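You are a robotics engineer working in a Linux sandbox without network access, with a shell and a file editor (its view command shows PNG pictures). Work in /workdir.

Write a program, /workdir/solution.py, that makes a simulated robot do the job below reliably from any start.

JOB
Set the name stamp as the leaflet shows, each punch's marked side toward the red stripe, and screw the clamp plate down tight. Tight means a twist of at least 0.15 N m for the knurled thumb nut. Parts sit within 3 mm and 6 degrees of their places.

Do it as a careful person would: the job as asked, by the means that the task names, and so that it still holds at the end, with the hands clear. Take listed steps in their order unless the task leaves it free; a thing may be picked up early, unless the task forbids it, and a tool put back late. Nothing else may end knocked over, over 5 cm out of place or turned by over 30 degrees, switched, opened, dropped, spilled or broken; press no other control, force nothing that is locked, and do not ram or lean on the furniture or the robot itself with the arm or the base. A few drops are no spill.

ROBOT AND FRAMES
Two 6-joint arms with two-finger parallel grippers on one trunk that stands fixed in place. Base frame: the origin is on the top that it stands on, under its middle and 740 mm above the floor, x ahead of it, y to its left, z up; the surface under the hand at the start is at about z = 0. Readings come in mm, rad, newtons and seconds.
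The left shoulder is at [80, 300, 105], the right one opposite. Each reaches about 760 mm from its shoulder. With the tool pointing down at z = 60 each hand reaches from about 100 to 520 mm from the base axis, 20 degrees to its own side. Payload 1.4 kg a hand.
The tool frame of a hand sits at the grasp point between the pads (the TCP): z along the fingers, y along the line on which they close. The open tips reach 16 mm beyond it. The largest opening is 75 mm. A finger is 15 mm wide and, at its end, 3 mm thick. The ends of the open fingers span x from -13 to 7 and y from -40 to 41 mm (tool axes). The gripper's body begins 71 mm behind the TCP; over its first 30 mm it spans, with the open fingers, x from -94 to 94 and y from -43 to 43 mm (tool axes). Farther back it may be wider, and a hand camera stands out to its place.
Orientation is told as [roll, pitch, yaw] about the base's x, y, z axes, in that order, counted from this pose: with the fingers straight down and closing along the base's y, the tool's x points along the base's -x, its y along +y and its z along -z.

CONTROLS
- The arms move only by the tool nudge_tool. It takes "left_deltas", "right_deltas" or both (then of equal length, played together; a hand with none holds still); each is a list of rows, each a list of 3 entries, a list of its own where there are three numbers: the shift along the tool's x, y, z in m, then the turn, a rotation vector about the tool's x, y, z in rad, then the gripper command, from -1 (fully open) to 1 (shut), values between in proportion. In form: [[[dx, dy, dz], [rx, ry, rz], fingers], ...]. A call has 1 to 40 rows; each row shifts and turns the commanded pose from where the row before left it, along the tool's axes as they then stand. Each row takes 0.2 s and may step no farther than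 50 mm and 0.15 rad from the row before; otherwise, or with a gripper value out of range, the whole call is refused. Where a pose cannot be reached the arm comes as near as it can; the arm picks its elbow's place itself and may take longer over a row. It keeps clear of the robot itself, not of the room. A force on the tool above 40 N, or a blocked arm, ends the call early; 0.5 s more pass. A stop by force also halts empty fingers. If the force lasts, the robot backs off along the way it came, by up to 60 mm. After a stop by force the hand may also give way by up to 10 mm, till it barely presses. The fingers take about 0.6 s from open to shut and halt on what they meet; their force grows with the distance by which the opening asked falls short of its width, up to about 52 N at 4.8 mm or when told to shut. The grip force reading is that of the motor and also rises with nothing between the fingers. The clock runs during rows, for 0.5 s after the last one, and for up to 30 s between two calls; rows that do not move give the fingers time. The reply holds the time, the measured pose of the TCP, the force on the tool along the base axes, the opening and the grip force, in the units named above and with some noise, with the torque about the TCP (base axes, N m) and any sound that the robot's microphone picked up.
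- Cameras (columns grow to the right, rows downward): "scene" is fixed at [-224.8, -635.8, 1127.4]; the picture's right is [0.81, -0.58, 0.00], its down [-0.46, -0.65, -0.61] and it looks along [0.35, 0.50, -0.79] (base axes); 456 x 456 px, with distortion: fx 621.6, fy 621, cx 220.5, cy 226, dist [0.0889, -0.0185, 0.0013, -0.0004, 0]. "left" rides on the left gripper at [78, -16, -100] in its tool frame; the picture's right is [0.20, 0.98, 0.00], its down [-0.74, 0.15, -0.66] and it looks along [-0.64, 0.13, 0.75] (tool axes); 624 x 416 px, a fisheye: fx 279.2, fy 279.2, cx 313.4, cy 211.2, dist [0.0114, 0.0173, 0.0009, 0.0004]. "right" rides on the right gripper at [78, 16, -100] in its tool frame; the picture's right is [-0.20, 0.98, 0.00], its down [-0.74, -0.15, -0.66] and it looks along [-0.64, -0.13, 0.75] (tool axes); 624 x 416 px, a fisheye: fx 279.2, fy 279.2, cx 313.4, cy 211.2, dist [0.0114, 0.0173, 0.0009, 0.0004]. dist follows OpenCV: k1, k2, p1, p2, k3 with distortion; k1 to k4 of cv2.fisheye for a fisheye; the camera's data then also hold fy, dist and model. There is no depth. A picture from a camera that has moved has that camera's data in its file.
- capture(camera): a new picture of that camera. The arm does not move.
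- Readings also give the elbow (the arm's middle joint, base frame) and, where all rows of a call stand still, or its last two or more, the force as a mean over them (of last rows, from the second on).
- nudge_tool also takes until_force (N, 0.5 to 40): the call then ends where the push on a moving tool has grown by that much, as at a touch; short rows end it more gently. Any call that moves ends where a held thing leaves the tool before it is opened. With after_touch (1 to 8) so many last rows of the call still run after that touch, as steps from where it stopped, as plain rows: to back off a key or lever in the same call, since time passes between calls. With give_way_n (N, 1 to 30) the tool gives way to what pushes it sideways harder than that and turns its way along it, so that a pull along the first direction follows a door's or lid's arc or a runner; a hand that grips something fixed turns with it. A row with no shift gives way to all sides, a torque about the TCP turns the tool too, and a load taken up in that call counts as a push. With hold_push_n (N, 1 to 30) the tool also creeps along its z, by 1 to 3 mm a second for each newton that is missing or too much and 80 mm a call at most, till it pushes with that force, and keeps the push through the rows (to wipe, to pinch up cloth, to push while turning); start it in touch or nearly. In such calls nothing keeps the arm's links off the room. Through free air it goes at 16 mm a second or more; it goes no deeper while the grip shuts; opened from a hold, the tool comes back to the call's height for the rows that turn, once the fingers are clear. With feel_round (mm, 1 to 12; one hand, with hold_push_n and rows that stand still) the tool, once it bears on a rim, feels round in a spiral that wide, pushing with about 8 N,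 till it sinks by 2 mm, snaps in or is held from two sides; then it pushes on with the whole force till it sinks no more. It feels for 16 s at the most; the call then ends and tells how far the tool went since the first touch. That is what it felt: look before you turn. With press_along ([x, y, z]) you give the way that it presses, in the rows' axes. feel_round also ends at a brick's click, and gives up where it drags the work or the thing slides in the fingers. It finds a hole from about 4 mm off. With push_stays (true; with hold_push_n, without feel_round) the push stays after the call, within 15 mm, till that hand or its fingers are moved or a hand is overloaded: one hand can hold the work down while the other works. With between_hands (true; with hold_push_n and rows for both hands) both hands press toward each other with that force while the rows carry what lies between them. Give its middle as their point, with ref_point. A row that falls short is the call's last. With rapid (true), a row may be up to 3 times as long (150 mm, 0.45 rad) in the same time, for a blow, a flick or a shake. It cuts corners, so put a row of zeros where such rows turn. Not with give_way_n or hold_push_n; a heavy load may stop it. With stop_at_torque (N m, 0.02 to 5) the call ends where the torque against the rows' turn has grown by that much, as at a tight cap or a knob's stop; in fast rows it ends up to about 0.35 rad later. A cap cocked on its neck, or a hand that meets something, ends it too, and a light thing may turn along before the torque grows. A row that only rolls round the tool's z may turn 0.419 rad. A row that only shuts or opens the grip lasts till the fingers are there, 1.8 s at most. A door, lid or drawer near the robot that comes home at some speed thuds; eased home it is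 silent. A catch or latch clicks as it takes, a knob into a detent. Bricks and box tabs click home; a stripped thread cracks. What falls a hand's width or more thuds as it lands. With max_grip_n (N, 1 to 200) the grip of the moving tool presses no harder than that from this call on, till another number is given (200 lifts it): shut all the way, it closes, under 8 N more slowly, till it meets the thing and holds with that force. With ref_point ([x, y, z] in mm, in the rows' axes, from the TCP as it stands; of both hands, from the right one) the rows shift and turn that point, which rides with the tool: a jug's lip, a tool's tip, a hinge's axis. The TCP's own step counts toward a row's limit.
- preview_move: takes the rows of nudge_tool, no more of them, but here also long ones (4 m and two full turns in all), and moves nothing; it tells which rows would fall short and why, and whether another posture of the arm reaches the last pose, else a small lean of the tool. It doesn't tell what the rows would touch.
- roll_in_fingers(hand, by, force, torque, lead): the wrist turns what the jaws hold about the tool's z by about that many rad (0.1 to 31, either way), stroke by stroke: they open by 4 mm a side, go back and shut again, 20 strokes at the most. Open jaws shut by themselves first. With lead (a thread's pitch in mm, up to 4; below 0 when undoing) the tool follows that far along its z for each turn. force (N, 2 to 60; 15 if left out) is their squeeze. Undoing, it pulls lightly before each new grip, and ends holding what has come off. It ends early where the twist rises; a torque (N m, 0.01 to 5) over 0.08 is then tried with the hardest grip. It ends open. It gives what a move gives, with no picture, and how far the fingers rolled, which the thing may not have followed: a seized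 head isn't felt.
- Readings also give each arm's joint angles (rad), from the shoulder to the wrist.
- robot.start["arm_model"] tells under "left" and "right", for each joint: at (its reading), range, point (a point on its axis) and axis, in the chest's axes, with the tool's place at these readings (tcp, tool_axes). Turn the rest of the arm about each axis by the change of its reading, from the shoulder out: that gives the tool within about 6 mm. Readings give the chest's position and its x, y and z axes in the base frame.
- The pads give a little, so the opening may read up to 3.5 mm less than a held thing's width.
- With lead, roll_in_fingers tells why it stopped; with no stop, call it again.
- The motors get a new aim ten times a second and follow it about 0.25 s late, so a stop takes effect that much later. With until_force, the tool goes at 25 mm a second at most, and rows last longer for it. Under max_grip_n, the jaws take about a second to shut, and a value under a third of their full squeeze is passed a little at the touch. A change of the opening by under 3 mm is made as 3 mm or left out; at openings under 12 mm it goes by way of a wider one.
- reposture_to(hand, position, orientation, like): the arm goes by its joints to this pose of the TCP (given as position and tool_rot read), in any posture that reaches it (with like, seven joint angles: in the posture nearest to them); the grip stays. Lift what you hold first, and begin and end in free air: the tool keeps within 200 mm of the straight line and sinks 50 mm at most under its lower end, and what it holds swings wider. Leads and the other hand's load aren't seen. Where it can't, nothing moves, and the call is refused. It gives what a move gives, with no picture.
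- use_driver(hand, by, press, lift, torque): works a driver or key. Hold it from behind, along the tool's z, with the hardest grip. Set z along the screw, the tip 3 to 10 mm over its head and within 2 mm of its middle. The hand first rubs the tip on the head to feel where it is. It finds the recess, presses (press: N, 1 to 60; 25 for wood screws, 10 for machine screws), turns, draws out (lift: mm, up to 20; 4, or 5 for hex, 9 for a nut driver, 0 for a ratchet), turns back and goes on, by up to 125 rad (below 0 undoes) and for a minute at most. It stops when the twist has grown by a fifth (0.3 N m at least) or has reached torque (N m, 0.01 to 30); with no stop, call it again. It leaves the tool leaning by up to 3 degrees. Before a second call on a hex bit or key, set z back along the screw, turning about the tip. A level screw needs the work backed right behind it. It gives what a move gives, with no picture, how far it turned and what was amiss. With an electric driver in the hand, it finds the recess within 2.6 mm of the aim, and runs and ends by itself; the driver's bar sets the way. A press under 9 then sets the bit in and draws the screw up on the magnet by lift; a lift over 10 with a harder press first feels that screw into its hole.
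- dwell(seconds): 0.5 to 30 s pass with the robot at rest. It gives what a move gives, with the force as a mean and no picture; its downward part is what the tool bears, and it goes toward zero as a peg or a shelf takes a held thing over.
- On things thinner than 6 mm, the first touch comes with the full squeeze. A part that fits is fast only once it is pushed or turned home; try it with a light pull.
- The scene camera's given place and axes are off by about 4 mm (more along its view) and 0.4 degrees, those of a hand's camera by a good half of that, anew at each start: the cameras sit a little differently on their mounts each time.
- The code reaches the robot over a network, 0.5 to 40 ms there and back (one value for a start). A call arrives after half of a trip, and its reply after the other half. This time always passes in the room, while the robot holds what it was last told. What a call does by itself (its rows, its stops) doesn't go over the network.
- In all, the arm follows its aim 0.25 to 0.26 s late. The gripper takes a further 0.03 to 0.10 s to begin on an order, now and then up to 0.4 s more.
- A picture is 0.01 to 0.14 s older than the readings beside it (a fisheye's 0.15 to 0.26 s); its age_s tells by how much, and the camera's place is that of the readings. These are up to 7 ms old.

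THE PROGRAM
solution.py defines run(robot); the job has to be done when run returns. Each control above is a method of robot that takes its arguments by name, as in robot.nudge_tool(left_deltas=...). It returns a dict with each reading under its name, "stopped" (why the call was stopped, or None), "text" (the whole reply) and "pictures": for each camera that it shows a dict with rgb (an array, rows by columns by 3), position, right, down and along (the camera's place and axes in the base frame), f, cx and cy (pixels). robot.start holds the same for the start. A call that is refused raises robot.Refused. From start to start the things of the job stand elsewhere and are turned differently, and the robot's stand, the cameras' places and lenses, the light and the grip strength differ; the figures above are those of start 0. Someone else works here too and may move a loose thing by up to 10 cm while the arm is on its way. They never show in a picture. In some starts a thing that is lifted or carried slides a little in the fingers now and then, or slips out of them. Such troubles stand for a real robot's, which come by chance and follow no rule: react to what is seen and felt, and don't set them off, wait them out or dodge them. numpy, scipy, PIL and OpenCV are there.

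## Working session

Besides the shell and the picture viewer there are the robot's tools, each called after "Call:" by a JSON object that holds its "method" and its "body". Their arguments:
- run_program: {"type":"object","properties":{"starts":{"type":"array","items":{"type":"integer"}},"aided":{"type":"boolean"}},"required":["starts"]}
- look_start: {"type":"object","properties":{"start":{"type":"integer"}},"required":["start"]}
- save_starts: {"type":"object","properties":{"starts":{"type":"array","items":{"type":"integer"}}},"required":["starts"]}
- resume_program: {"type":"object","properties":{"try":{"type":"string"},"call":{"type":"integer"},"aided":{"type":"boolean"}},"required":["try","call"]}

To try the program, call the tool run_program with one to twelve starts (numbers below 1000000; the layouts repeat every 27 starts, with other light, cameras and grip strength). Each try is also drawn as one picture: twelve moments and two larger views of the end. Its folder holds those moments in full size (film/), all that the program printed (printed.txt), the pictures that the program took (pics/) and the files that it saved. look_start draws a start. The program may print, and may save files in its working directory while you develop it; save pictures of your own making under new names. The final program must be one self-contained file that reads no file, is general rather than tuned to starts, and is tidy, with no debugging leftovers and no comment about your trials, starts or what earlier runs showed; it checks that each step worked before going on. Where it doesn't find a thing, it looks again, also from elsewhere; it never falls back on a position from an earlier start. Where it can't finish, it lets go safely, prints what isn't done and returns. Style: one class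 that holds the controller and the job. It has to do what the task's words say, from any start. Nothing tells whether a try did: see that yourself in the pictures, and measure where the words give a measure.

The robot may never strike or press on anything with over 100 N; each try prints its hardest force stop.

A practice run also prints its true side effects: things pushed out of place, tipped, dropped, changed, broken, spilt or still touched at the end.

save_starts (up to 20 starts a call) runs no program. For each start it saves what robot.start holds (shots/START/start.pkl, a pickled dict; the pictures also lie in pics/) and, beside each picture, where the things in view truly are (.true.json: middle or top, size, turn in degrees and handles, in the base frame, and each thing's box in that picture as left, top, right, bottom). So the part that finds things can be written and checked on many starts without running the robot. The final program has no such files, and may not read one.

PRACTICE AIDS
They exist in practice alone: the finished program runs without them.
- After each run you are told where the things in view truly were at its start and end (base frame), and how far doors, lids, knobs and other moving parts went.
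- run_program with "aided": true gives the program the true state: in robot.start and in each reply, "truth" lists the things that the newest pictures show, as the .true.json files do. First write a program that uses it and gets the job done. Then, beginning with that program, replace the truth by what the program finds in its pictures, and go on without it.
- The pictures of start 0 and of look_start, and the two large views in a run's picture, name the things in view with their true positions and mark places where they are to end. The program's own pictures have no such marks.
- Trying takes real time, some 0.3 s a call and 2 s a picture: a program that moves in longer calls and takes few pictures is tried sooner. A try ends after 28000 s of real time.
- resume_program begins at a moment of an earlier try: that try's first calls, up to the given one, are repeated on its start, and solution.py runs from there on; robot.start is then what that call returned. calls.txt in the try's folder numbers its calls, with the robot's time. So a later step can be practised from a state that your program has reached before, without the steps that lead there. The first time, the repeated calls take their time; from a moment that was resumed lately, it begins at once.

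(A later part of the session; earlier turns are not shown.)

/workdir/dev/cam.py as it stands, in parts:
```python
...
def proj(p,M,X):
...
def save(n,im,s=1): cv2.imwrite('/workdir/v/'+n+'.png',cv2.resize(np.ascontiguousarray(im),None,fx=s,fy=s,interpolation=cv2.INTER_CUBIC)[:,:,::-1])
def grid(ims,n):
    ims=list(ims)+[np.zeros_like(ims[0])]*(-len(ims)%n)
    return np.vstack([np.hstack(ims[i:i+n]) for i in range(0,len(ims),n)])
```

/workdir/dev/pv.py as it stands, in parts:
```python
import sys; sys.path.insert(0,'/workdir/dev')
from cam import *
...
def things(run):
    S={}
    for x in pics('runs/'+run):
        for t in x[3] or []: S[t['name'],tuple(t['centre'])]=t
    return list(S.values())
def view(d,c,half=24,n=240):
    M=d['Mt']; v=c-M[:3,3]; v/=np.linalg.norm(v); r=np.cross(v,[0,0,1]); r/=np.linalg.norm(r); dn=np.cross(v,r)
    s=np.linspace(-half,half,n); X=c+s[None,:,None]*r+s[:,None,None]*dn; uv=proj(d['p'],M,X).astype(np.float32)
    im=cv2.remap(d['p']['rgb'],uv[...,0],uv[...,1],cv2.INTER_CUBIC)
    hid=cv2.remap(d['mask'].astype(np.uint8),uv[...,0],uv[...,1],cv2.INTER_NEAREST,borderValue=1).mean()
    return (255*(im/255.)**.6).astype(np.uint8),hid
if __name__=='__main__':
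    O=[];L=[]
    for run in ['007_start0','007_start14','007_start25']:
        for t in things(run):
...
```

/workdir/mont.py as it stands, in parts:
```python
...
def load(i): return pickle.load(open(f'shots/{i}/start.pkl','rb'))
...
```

View /workdir/v/b.png

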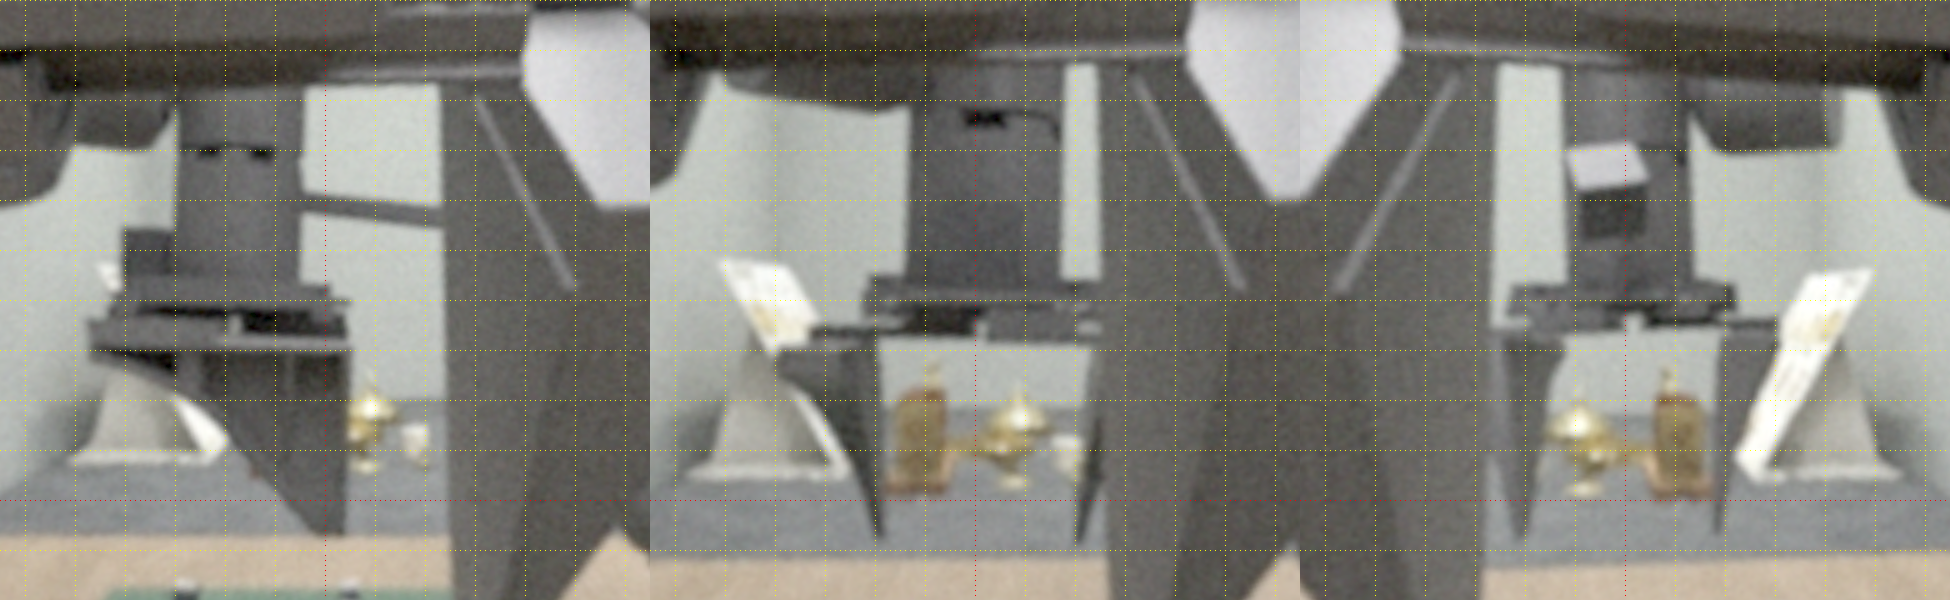

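View /workdir/v/a.png

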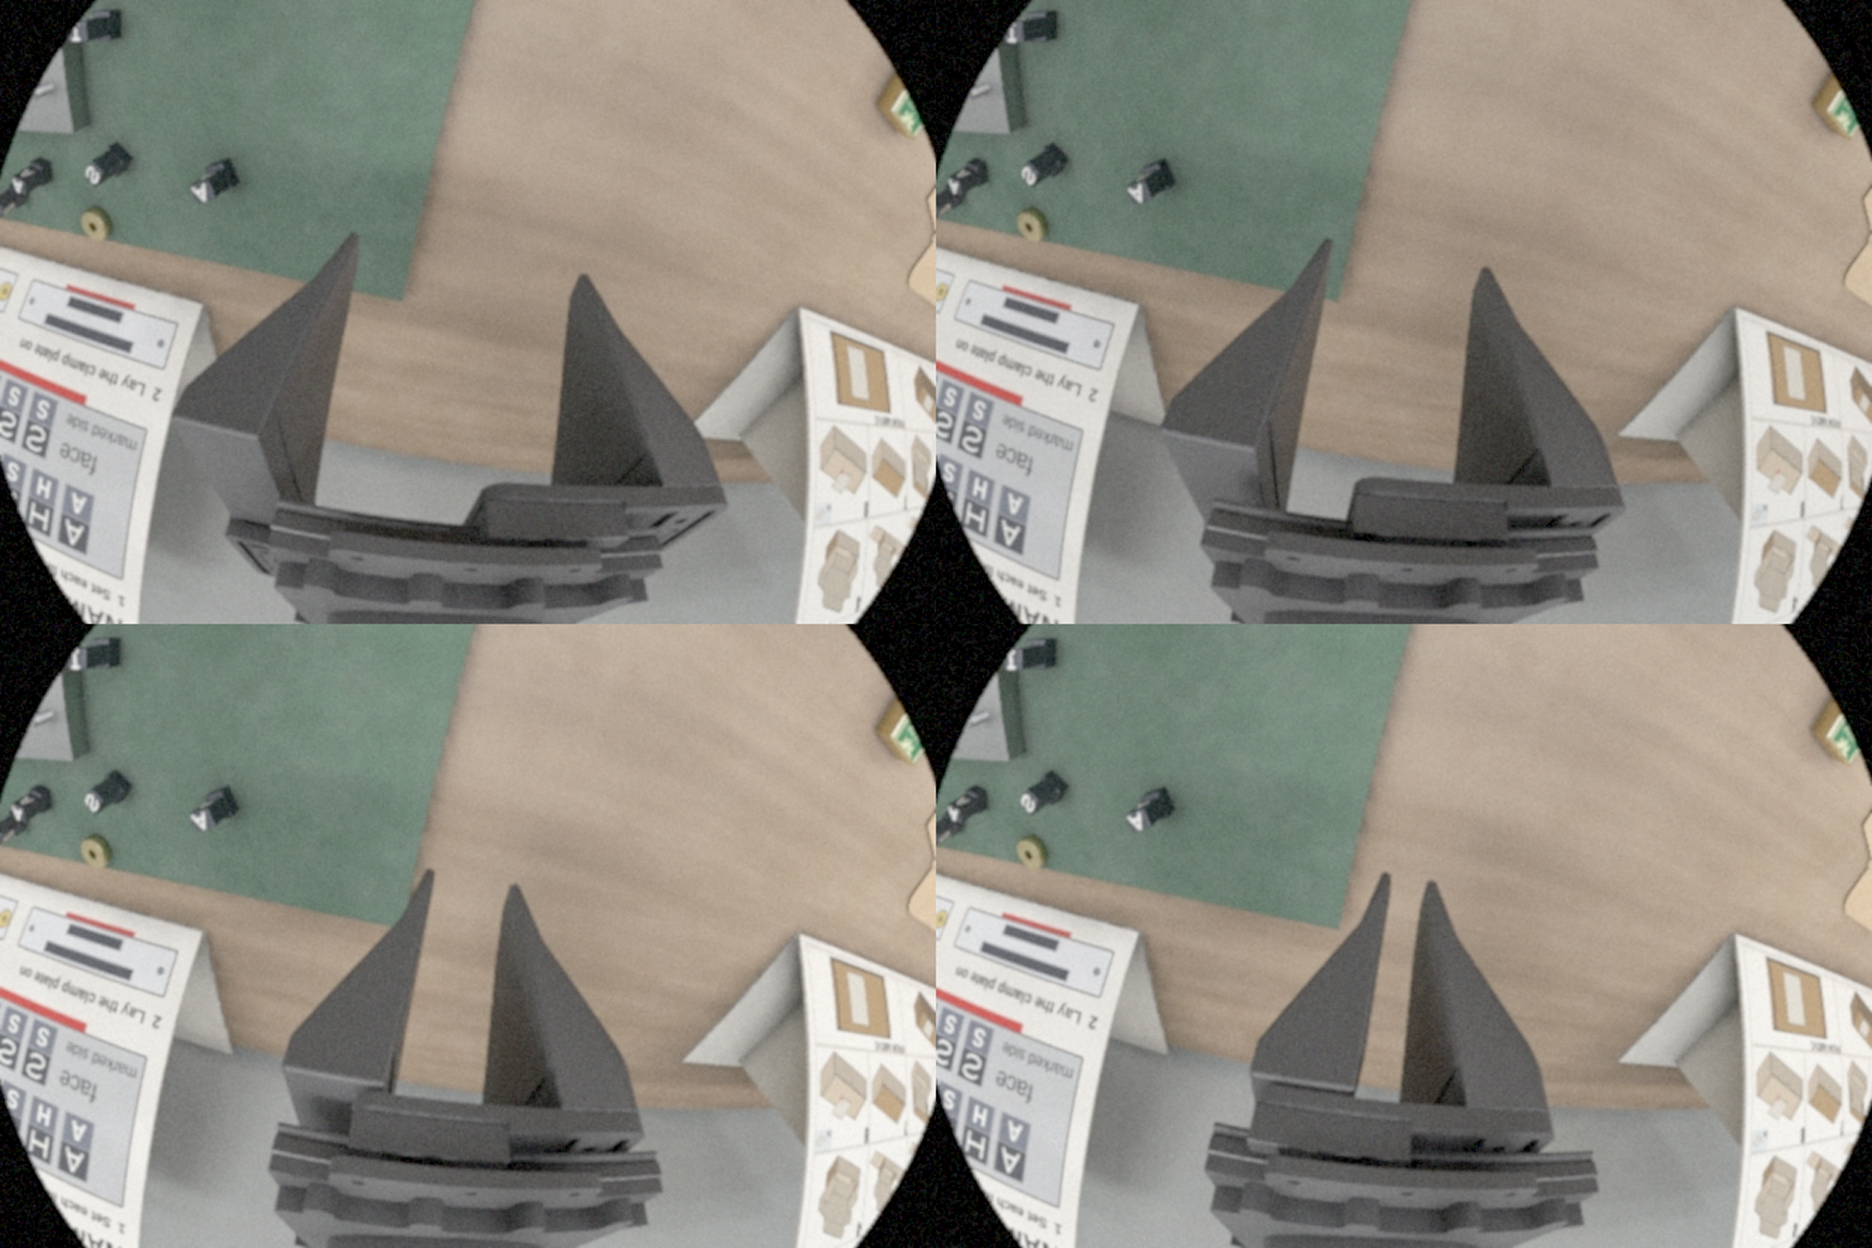

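```bash
cd /workdir; cat > dev/pf.py <<'E'
import sys; sys.path.insert(0,'/workdir/dev')
from pv import *
CORN=np.array([[x,y,z] for x in(-1,1) for y in(-1,1) for z in(0,1)],float)
FACES=[((0,1,3,2),(-1,0,0)),((4,6,7,5),(1,0,0)),((0,4,5,1),(0,-1,0)),((2,3,7,6),(0,1,0)),((0,2,6,4),(0,0,-1)),((1,5,7,3),(0,0,1))]
def cover(poly,px,sig):
    e=np.roll(poly,-1,0)-poly; n=e[:,::-1]*[-1,1]; n/=np.linalg.norm(n,axis=1)[:,None]+1e-9
    n*=np.sign(((poly.mean(0)-poly)*n).sum())
    d=(px@n.T-(poly*n).sum(1)).min(1)
    return 1/(1+np.exp(np.clip(-d*1.7/sig,-30,30)))
def layers(p,M,P,px,g,sig=.8):
    c=(np.linalg.inv(P)@M)[:3,3]; out=[np.ones(len(px))]
    for hw,hd,z0,z1 in((g[0],g[1],0,g[2]),(g[5],g[3],g[2],g[4])):
        V=CORN*[hw,hd,z1-z0]+[0,0,z0]; u=proj(p,M,V@P[:3,:3].T+P[:3,3])
        a=cover(u[cv2.convexHull(u.astype(np.float32),returnPoints=False)[:,0]],px,sig)
        F=np.array([cover(u[list(f)],px,sig)+1e-9 for f,n in FACES if (c-V[f[0]])@n>0])
        out=[o*(1-a) for o in out]+list(F/F.sum(0)*a)
    return np.array(out).T
def plane(p,M,P,px,axis,val):
    r=rays(p,px)@(P[:3,:3].T@M[:3,:3]).T; c=(np.linalg.inv(P)@M)[:3,3]
    return c+r*((val-c[axis])/r[:,axis])[:,None]
def rays(p,px):
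    x=(px-[p['cx'],p['cy']])/[p['f'],p['fy']]; r=np.linalg.norm(x,axis=-1)+1e-9; th=r.copy(); d=p['dist']
    for _ in range(8): t2=th*th; th=r/(1+t2*(d[0]+t2*(d[1]+t2*(d[2]+t2*d[3]))))
    return np.concatenate([x*(np.sin(th)/r)[...,None],np.cos(th)[...,None]],-1)
def PP(v,z): return T(Rz(v[2]/10),[v[0],v[1],z])
if __name__=='__main__':
    obs=[]; g=np.array([7.5,9,12,6,30,7.5])
    for run in ['007_start0','007_start14','007_start25']:
        TT=things(run)
        for t in TT:
            if 'punch' not in t['name'] or t['tilt']: continue
            c=np.array(t['centre'])
            for d in D:
                if d['run']!=run or np.linalg.norm(c-d['Mt'][:3,3])>230 or view(d,c)[1]>.01: continue
                p,M=d['p'],d['Mt']; z=9.2 if c[2]>20 else 0; v=np.r_[c[:2],np.radians(t['yaw'])*10]
                u=proj(p,M,c); px=np.mgrid[-40:41,-40:41].reshape(2,-1).T+u.round(); px=px[(px>=0).all(1)&(px<[624,416]).all(1)]
                px=px[layers(p,M,PP(v,z),px,g,2.)[:,0]<.97]; I=p['rgb'][px[:,1].astype(int),px[:,0].astype(int)].astype(float)
                a=plane(p,M,PP(v,z),px,2,30.5); b=plane(p,M,PP(v,z),px,1,-6)
                keep=~((abs(a[:,0])<7.5)&(abs(a[:,1])<7.5))&~((abs(b[:,0])<6.5)&(abs(b[:,2]-21)<7)&((np.linalg.inv(PP(v,z))@M)[1,3]<-6))
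                obs.append(dict(d=d,t=t,px=px[keep],I=I[keep],v=v,z=z,run=run))
    def res(o,v,g):
        L=layers(o['d']['p'],o['d']['Mt'],PP(v,o['z']),o['px'],g); 
        return (o['I']-L@np.linalg.solve(L.T@L+np.eye(L.shape[1])*.05,L.T@o['I'])).ravel()
    for it in range(7):
        H=np.eye(6)*1e-3;b=np.zeros(6)
        for o in obs:
            r=res(o,o['v'],g); J=np.array([(res(o,o['v']+e*.05,g)-r)/.05 for e in np.eye(3)]).T; w=1/(1+(r/8)**2); o['rms']=r.std()
            A=np.linalg.inv(J.T*w@J); dv=-A@(J.T*w@r)
            if it>1 and o['rms']<6:
                K=np.array([(res(o,o['v'],g+e*.05)-r)/.05 for e in np.eye(6)]).T; B=K.T*w@J
                H+=K.T*w@K-B@A@B.T; b+=K.T*w@r+B@dv
            o['v']=o['v']+np.clip(dv,-1,1)
        g=g-np.linalg.solve(H,b); print(len(obs),np.median([o['rms'] for o in obs]).round(2),g.round(2))
    e=np.array([o['v']-np.r_[o['t']['centre'][:2],np.radians(o['t']['yaw'])*10] for o in obs if o['rms']<6]); print(np.median(e,0),np.median(abs(e),0))
    tex={}
    s=np.arange(-10,10.01,.125)
    for o in obs:
        if o['rms']>7: continue
        P=PP(o['v'],o['z']); p,M=o['d']['p'],o['d']['Mt']; c=(np.linalg.inv(P)@M)[:3,3]; c=c-[0,0,30]; dist=np.linalg.norm(c)
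        for k,X,w in(('top',np.stack(np.broadcast_arrays(s[None],-s[:,None],30.6),-1),c[2]/dist),('side',np.stack(np.broadcast_arrays(s[None],-6.,21-s[:,None]),-1),-c[1]/dist)):
            if w<.4: continue
            uv=proj(p,M,X@P[:3,:3].T+P[:3,3]).astype(np.float32); im=cv2.remap(p['rgb'].astype(np.float32).mean(2),uv[...,0],uv[...,1],cv2.INTER_CUBIC)
            q=im[35:-35,35:-35]; im=(im-q.min())/np.ptp(q); w=(w/dist*150)**4
            a=tex.setdefault((o['run'],tuple(o['t']['centre'])),{}).setdefault(k,[0,0]); a[0]=a[0]+w*im; a[1]+=w
    pickle.dump(tex,open('dev/tex.pkl','wb'))
    O=[]
    for i,(key,t) in enumerate(tex.items()):
        im=np.vstack([t[k][0]/t[k][1] if k in t else np.zeros((161,161)) for k in('top','side')]); im=np.dstack([np.clip(im*255,0,255).astype(np.uint8)]*3)
        cv2.putText(im,str(i),(2,14),0,.5,(255,255,0)); O.append(im)
    save('a',grid(O,11),.9)
E
time python3 dev/pf.py
```

```text
135 8.3 [ 7.5  9.  12.   6.  30.   7.5]
135 7.94 [ 7.5  9.  12.   6.  30.   7.5]
135 7.84 [ 7.31  8.82 11.41  5.85 29.85  7.53]
135 7.57 [ 7.23  8.73 11.    5.75 29.77  7.54]
135 7.57 [ 7.2   8.69 10.84  5.7  29.73  7.53]
135 7.55 [ 7.17  8.66 10.76  5.69 29.68  7.51]
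135 7.56 [ 7.16  8.65 10.72  5.68 29.66  7.5 ]
[ 0.03711834 -0.00333172  0.03834524] [0.0883985  0.16515808 0.07858531]
real	0m15.155s
user	0m13.254s
sys	0m1.734s
```

View /workdir/v/a.png

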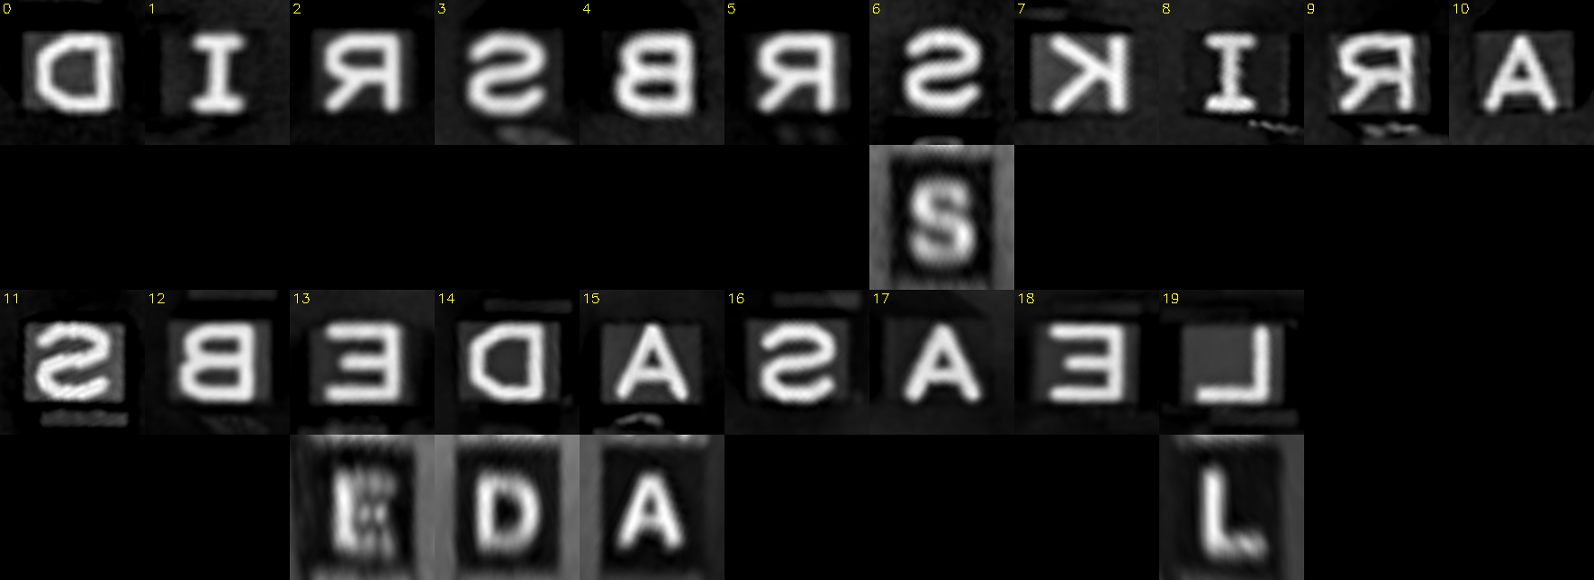

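```bash
cd /workdir; sed -i "s/if o\['rms'\]>7: continue/if o['rms']>14: continue/; s/for it in range(7)/for it in range(4)/" dev/pf.py; python3 dev/pf.py >/dev/null; cat > dev/lf.py <<'E'
import sys; sys.path.insert(0,'/workdir/dev')
from pv import *
from scipy.optimize import least_squares
tex=pickle.load(open('dev/tex.pkl','rb'))
ST={'D':[[(-1,-1),(-1,1),(.3,1),(1,.45),(1,-.45),(.3,-1),(-1,-1)]],'I':[[(0,-1),(0,1)],[(-.6,1),(.6,1)],[(-.6,-1),(.6,-1)]],
'R':[[(-1,-1),(-1,1),(.5,1),(1,.5),(.5,0),(-1,0)],[(0,0),(1,-1)]],'S':[[(1,.65),(.5,1),(-.5,1),(-1,.55),(-.5,.1),(.5,-.1),(1,-.55),(.5,-1),(-.5,-1),(-1,-.65)]],
'B':[[(-1,0),(.5,0),(.9,.5),(.5,1),(-1,1),(-1,-1),(.5,-1),(1,-.5),(.5,0)]],'K':[[(-1,-1),(-1,1)],[(1,1),(-1,-.2)],[(-.3,.2),(1,-1)]],
'E':[[(1,1),(-1,1),(-1,-1),(1,-1)],[(-1,0),(.6,0)]],'L':[[(-1,1),(-1,-1),(1,-1)]],'A':[[(-1,-1),(0,1),(1,-1)],[(-.6,-.3),(.6,-.3)]],'V':[[(-1,1),(0,-1),(1,1)]],'H':[[(-1,-1),(-1,1)],[(1,-1),(1,1)],[(-1,0),(1,0)]]}
s=np.arange(-10,10.01,.125)[28:-28:2]; Q=np.stack(np.broadcast_arrays(-s[None],-s[:,None]),-1)
def ren(st,w=.95,sig=.5):
    d=np.full(Q.shape[:2],99.)
    for l in st:
        for a,b in zip(l,l[1:]):
            a=np.array(a);b=np.array(b); t=np.clip((Q-a)@(b-a)/((b-a)@(b-a)),0,1); d=np.minimum(d,np.linalg.norm(Q-a-t[...,None]*(b-a),axis=-1))
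    return 1/(1+np.exp((d-w)*1.7/sig))
sc=lambda st:[np.array(l)*[4.2,4.5] for l in st]
acc={}
for k,t in tex.items():
    im=(t['top'][0]/t['top'][1])[28:-28:2,28:-28:2]; c={L:np.corrcoef(ren(sc(st)).ravel(),im.ravel())[0,1] for L,st in ST.items()}; L=max(c,key=c.get)
    a=acc.setdefault(L,[0,0]); a[0]=a[0]+im*t['top'][1]; a[1]+=t['top'][1]
O=[]
for L,(a,w) in acc.items():
    im=a/w; st=sc(ST[L]); n=np.cumsum([len(l) for l in st])[:-1]; x0=np.vstack(st).ravel()
    def f(x):
        r=ren(np.split(x[2:].reshape(-1,2),n),x[0],x[1]); A=np.c_[r.ravel(),np.ones(r.size)]; return np.r_[A@np.linalg.lstsq(A,im.ravel())[0]-im.ravel(),(x[2:]-x0)*.3]
    x=least_squares(f,np.r_[.95,.5,x0]).x; S=np.split(x[2:].reshape(-1,2),n); print(L,x[:2].round(2),[l.round(1).tolist() for l in S])
    O.append(np.dstack([np.clip(np.vstack([im,ren(S,x[0],x[1])])*255,0,255).astype(np.uint8)]*3))
save('a',grid(O,11),2.5)
E
python3 dev/lf.py; python3 - <<'E'
import sys; sys.path.insert(0,'/workdir/dev')
from pv import *
O=[]
for name,get in [('stud',lambda d:[np.array([d['pl'][0]+115,d['pl'][1]+s*114,35.]) for s in(1,-1)]),('hole',lambda d:[np.array([d['pl'][0],d['pl'][1]+s*114,25.]) for s in(1,-1)]),('nut',lambda d:[np.array(t['centre']) for t in TT[d['run']] if 'nut' in t['name']])]:
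    TT={r:things(r) for r in ['007_start0','007_start14','007_start25']}; L=[]
    for d in D:
        for c in get(d):
            im,hid=view(d,c,20); v=c-d['Mt'][:3,3]
            if hid<.01 and np.linalg.norm(v)<200:
                el=np.degrees(np.arcsin(-v[2]/np.linalg.norm(v))); im=im.copy(); im[::4,::30]=(255,0,0); im[::30,::4]=(255,0,0); cv2.putText(im,'%d'%el,(2,20),0,.7,(255,255,0)); L.append((np.linalg.norm(v),el,im))
    L.sort(key=lambda a:a[0]); L=L[:21]; L.sort(key=lambda a:a[1]); O+=[L[int(i)][2] for i in np.linspace(0,len(L)-1,7)]
save('b',grid(O,7))
E
```

```text
D [1.  0.5] [[[-4.1, -4.0], [-4.1, 4.3], [0.8, 4.3], [4.0, 2.3], [4.1, -2.1], [0.9, -4.1], [-3.8, -4.2]]]
I [1.1  0.53] [[[0.1, -4.3], [-0.1, 4.2]], [[-2.1, 4.2], [2.1, 4.2]], [[-2.2, -4.3], [2.1, -4.3]]]
V [1.06 0.62] [[[-3.6, 4.2], [0.3, -4.0], [4.3, 4.3]]]
R [1.1  0.65] [[[-4.1, -4.0], [-4.1, 4.2], [2.0, 4.2], [4.3, 2.6], [3.1, -0.1], [-4.1, -0.6]], [[-0.2, -0.3], [3.8, -4.1]]]
S [1.09 0.66] [[[3.8, 3.1], [1.7, 4.3], [-2.1, 4.2], [-4.2, 2.8], [-3.7, 0.8], [3.5, -0.7], [4.0, -2.8], [2.0, -4.3], [-1.8, -4.3], [-3.9, -3.1]]]
B [1.07 0.53] [[[-4.1, 0.2], [2.5, 0.1], [3.5, 2.8], [1.6, 4.2], [-4.1, 4.2], [-4.1, -4.3], [2.0, -4.3], [4.2, -2.9], [3.2, 0.5]]]
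K [1.12 0.63] [[[-4.0, -4.0], [-3.8, 4.0]], [[4.0, 4.1], [-3.9, -0.9]], [[-1.2, 0.9], [4.0, -4.1]]]
A [1.03 0.5 ] [[[-4.0, -4.1], [0.0, 4.2], [4.0, -4.0]], [[-2.5, -1.6], [2.5, -1.7]]]
E [0.98 0.5 ] [[[4.1, 4.2], [-4.0, 4.2], [-4.0, -4.3], [4.1, -4.3]], [[-4.1, -0.1], [2.1, -0.1]]]
L [0.99 0.45] [[[-4.1, 3.8], [-4.0, -4.4], [3.9, -4.5]]]Traceback (most recent call last):
  File "<stdin>", line 11, in <module>
IndexError: list index out of range
```

View /workdir/v/a.png

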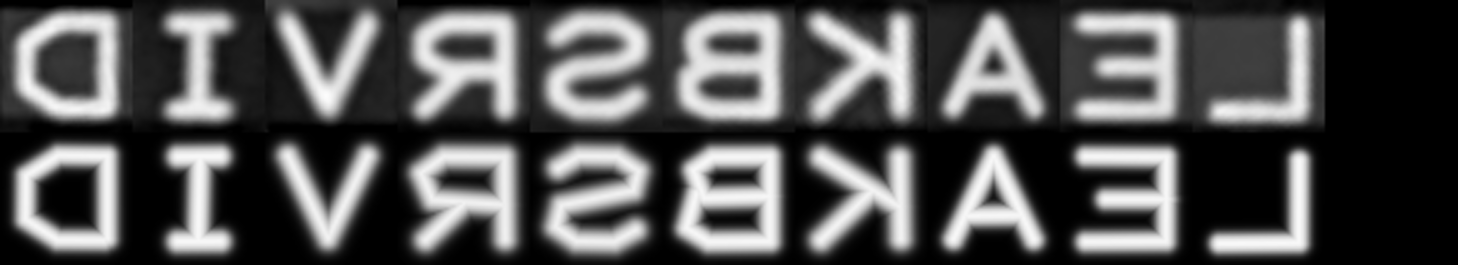

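View /workdir/v/b.png

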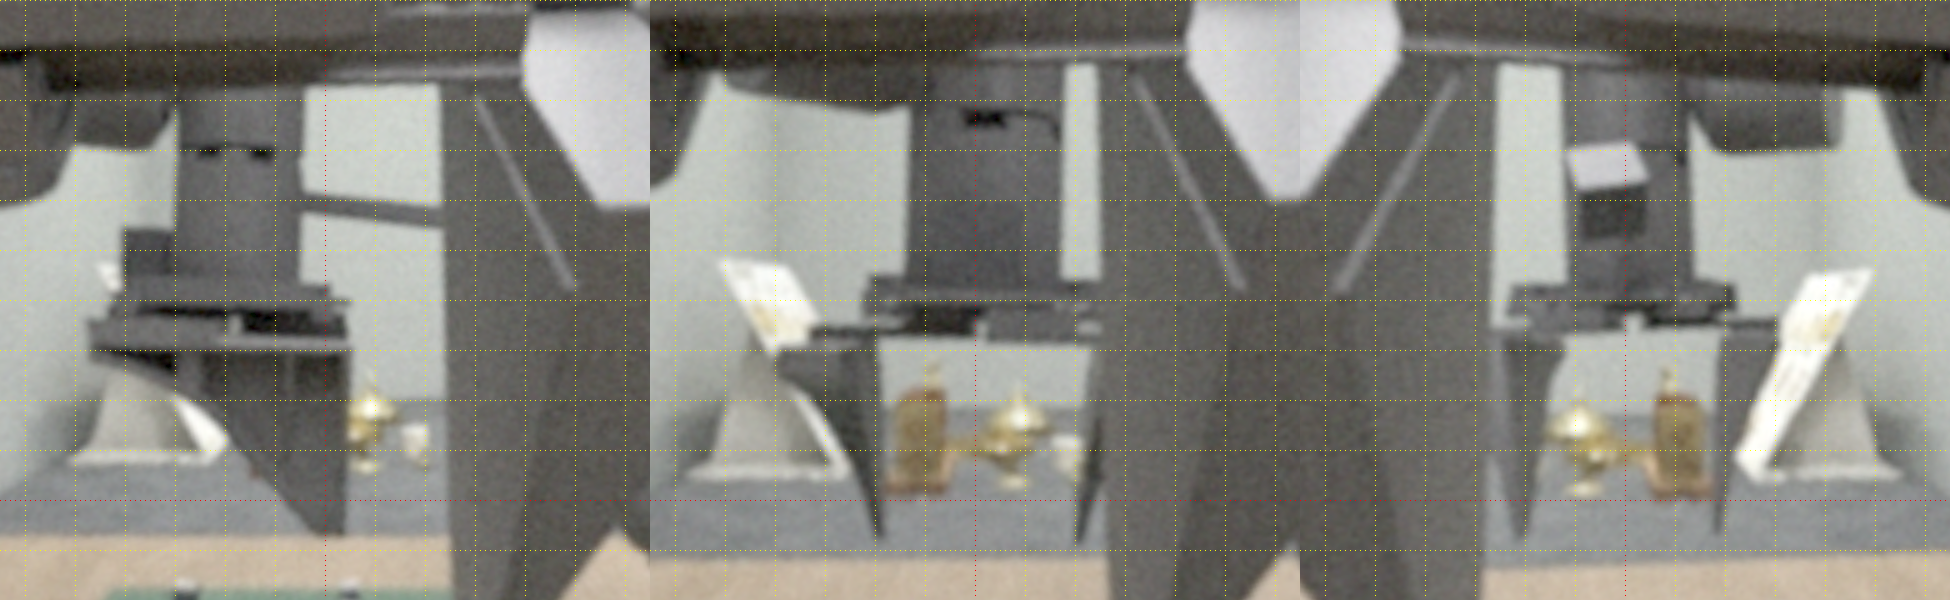

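```bash
cd /workdir; ls; ls dev runs; cat dev/kin.py; cat dev/ctl.py; cat dev/cam.py
```

```text
dev
mont.py
pics
runs
shots
solution.py
start0
tr.py
v
dev:
__pycache__
ba.pkl
ba.py
cam.py
ctl.py
err.py
err2.py
fr.py
hv.py
kin.py
lf.py
pf.py
pv.py
tex.pkl

runs:
003_start19
004_start0
005_start0
006_start0
007_start0
007_start14
007_start25
008_start19
import numpy as np
from scipy.spatial.transform import Rotation as Ro
R0=np.diag([-1.,1,-1])
def rot(rpy): return Ro.from_euler('xyz',rpy).as_matrix()@R0
def Rx(a): c,s=np.cos(a),np.sin(a); return np.array([[1,0,0],[0,c,-s],[0,s,c]])
def Ry(a): c,s=np.cos(a),np.sin(a); return np.array([[c,0,s],[0,1,0],[-s,0,c]])
def Rz(a): c,s=np.cos(a),np.sin(a); return np.array([[c,-s,0],[s,c,0],[0,0,1]])
def T(R,p):
    M=np.eye(4); M[:3,:3]=R; M[:3,3]=p; return M
SG={'left':1,'right':-1}
UP=264.; FA=np.array([-60.,0,245.]); WL=74.5; TCP=np.array([44.,0,165.8])
LO=np.array([-2.583,-1.536,0.035,-1.536,0.035,-2.059]); HI=np.array([3.019,2.059,3.054,1.536,3.107,2.059])
def fk(h,q):
    s=SG[h]
    R=Rz(-s*q[0]); p=np.array([60.,300*s,105.])+R@[20.,0,0]
    R=R@Ry(q[1]); p=p+R@[0,0,UP]
    R=R@Ry(q[2]); p=p+R@FA
    R=R@Ry(q[3]); p=p+R@[0,0,WL]
    R=R@Rx(-s*(q[4]-np.pi/2))@Rz(-s*q[5])
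    return T(R,p+R@TCP)
def ik(h,M):
    s=SG[h]; R=M[:3,:3]; W=M[:3,3]-R@TCP-[60.,300*s,105.]
    psi=np.arctan2(W[1],W[0]); L=Rz(-psi)@R
    a=-np.arcsin(L[1,2]); pit=np.arctan2(L[0,2],L[2,2])%(2*np.pi); b=np.arctan2(L[1,0],L[1,1])
    r=np.hypot(W[0],W[1])-20-WL*np.sin(pit); z=W[2]-WL*np.cos(pit)
    F=np.linalg.norm(FA); c=(r*r+z*z-UP*UP-F*F)/(2*UP*F)
    if abs(c)>1: return None
    e=np.arccos(c); q1=np.arctan2(r,z)-np.arctan2(F*np.sin(e),UP+F*np.cos(e)); q2=e-np.arctan2(FA[0],FA[2])
    return np.array([-s*psi,q1,q2,pit-q1-q2,np.pi/2-s*a,-s*b])
def pose(r,h): return T(rot(r[h+'_tool_rot']),r[h+'_position'])
def joints(r,h): return np.delete(np.array(r[h+'_joint angles']),2)
from kin import *
import pickle
class C:
    def __init__(s,robot):
        s.rb=robot; s.r=robot.start; s.log=[]; s.g={'left':-1,'right':-1}
        s.cmd={h:pose(s.r,h) for h in SG}
    def sync(s,h,M):
        rpy=Ro.from_matrix(M[:3,:3]@R0).as_euler('xyz')
        s.r=s.rb.reposture_to(hand=h,position=list(map(float,M[:3,3])),orientation=list(map(float,rpy)),like=list(map(float,np.insert(ik(h,M),2,0))))
        s.cmd[h]=M; return s.r
    def rows(s,h,poses,**k):
        rows=[]; A=s.cmd[h]
        for B in poses:
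            D=np.linalg.inv(A)@B; A=B
            rows.append([list(map(float,D[:3,3]/1000)),list(map(float,Ro.from_matrix(D[:3,:3]).as_rotvec())),s.g[h]])
        s.r=s.rb.nudge_tool(**{h+'_deltas':rows},**k); s.cmd[h]=A
        if s.r['stopped']: s.cmd[h]=pose(s.r,h); print('STOP',s.r['stopped'])
        for x in s.r:
            if 'out of reach' in x: print('REACH',s.r[x])
        s.log.append(('mv',h,ik(h,A),s.r))
        return s.r
    def goq(s,h,q,hold=0,**k):
        q0=ik(h,s.cmd[h]); n=1
        while True:
            P=[fk(h,q0+(q-q0)*i/n) for i in range(n+1)]
            D=[np.linalg.inv(a)@b for a,b in zip(P,P[1:])]
            if all(np.linalg.norm(d[:3,3])<35 and Ro.from_matrix(d[:3,:3]).magnitude()<.14 for d in D): break
            n+=1
        return s.rows(h,P[1:]+[P[-1]]*hold,**k)
    def go(s,h,p,rpy,**k):
        q=ik(h,T(rot(np.radians(rpy)),p))
        if q is None or (q<LO+.03).any() or (q>HI-.03).any(): print('unreach',h,p,rpy,q); return None
        return s.goq(h,q,**k)
    def cap(s,c):
        r=s.rb.capture(camera=c); s.log.append(('pic',c,r,s.r)); return r
    def save(s): pickle.dump(s.log,open('log.pkl','wb'))
import numpy as np, cv2, pickle
from kin import *
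def campose(p):
    R=np.array([p['right'],p['down'],p['along']]).T
    U,_,V=np.linalg.svd(R); return T(U@V,p['position'])
def proj(p,M,X):
    c=(np.asarray(X,float)-M[:3,3])@M[:3,:3]; d=p['dist']
    if p['model']=='fisheye':
        r=np.hypot(c[...,0],c[...,1])+1e-9; th=np.arctan2(r,c[...,2]); t2=th*th
        k=th*(1+t2*(d[0]+t2*(d[1]+t2*(d[2]+t2*d[3]))))/r
        x,y=c[...,0]*k,c[...,1]*k
    else:
        a,b=c[...,0]/c[...,2],c[...,1]/c[...,2]; r2=a*a+b*b; k=1+r2*(d[0]+r2*(d[1]+r2*d[4]))
        x=a*k+2*d[2]*a*b+d[3]*(r2+2*a*a); y=b*k+d[2]*(r2+2*b*b)+2*d[3]*a*b
    return np.stack([p['f']*x+p['cx'],p['fy']*y+p['cy']],-1)
def ortho(p,M,z,x0,x1,y0,y1,s):
    xs=np.arange(x1,x0,-1/s); ys=np.arange(y1,y0,-1/s)
    X=np.stack(np.broadcast_arrays(xs[:,None],ys[None,:],z),-1); uv=proj(p,M,X).astype(np.float32)
    return cv2.remap(p['rgb'],uv[...,0],uv[...,1],cv2.INTER_CUBIC)
def pics(run):
    return [(c,r['pictures'][c],last,r.get('truth')) for k,c,r,last in pickle.load(open(run+'/log.pkl','rb')) if k=='pic']
def save(n,im,s=1): cv2.imwrite('/workdir/v/'+n+'.png',cv2.resize(np.ascontiguousarray(im),None,fx=s,fy=s,interpolation=cv2.INTER_CUBIC)[:,:,::-1])
def grid(ims,n):
    ims=list(ims)+[np.zeros_like(ims[0])]*(-len(ims)%n)
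    return np.vstack([np.hstack(ims[i:i+n]) for i in range(0,len(ims),n)])
```

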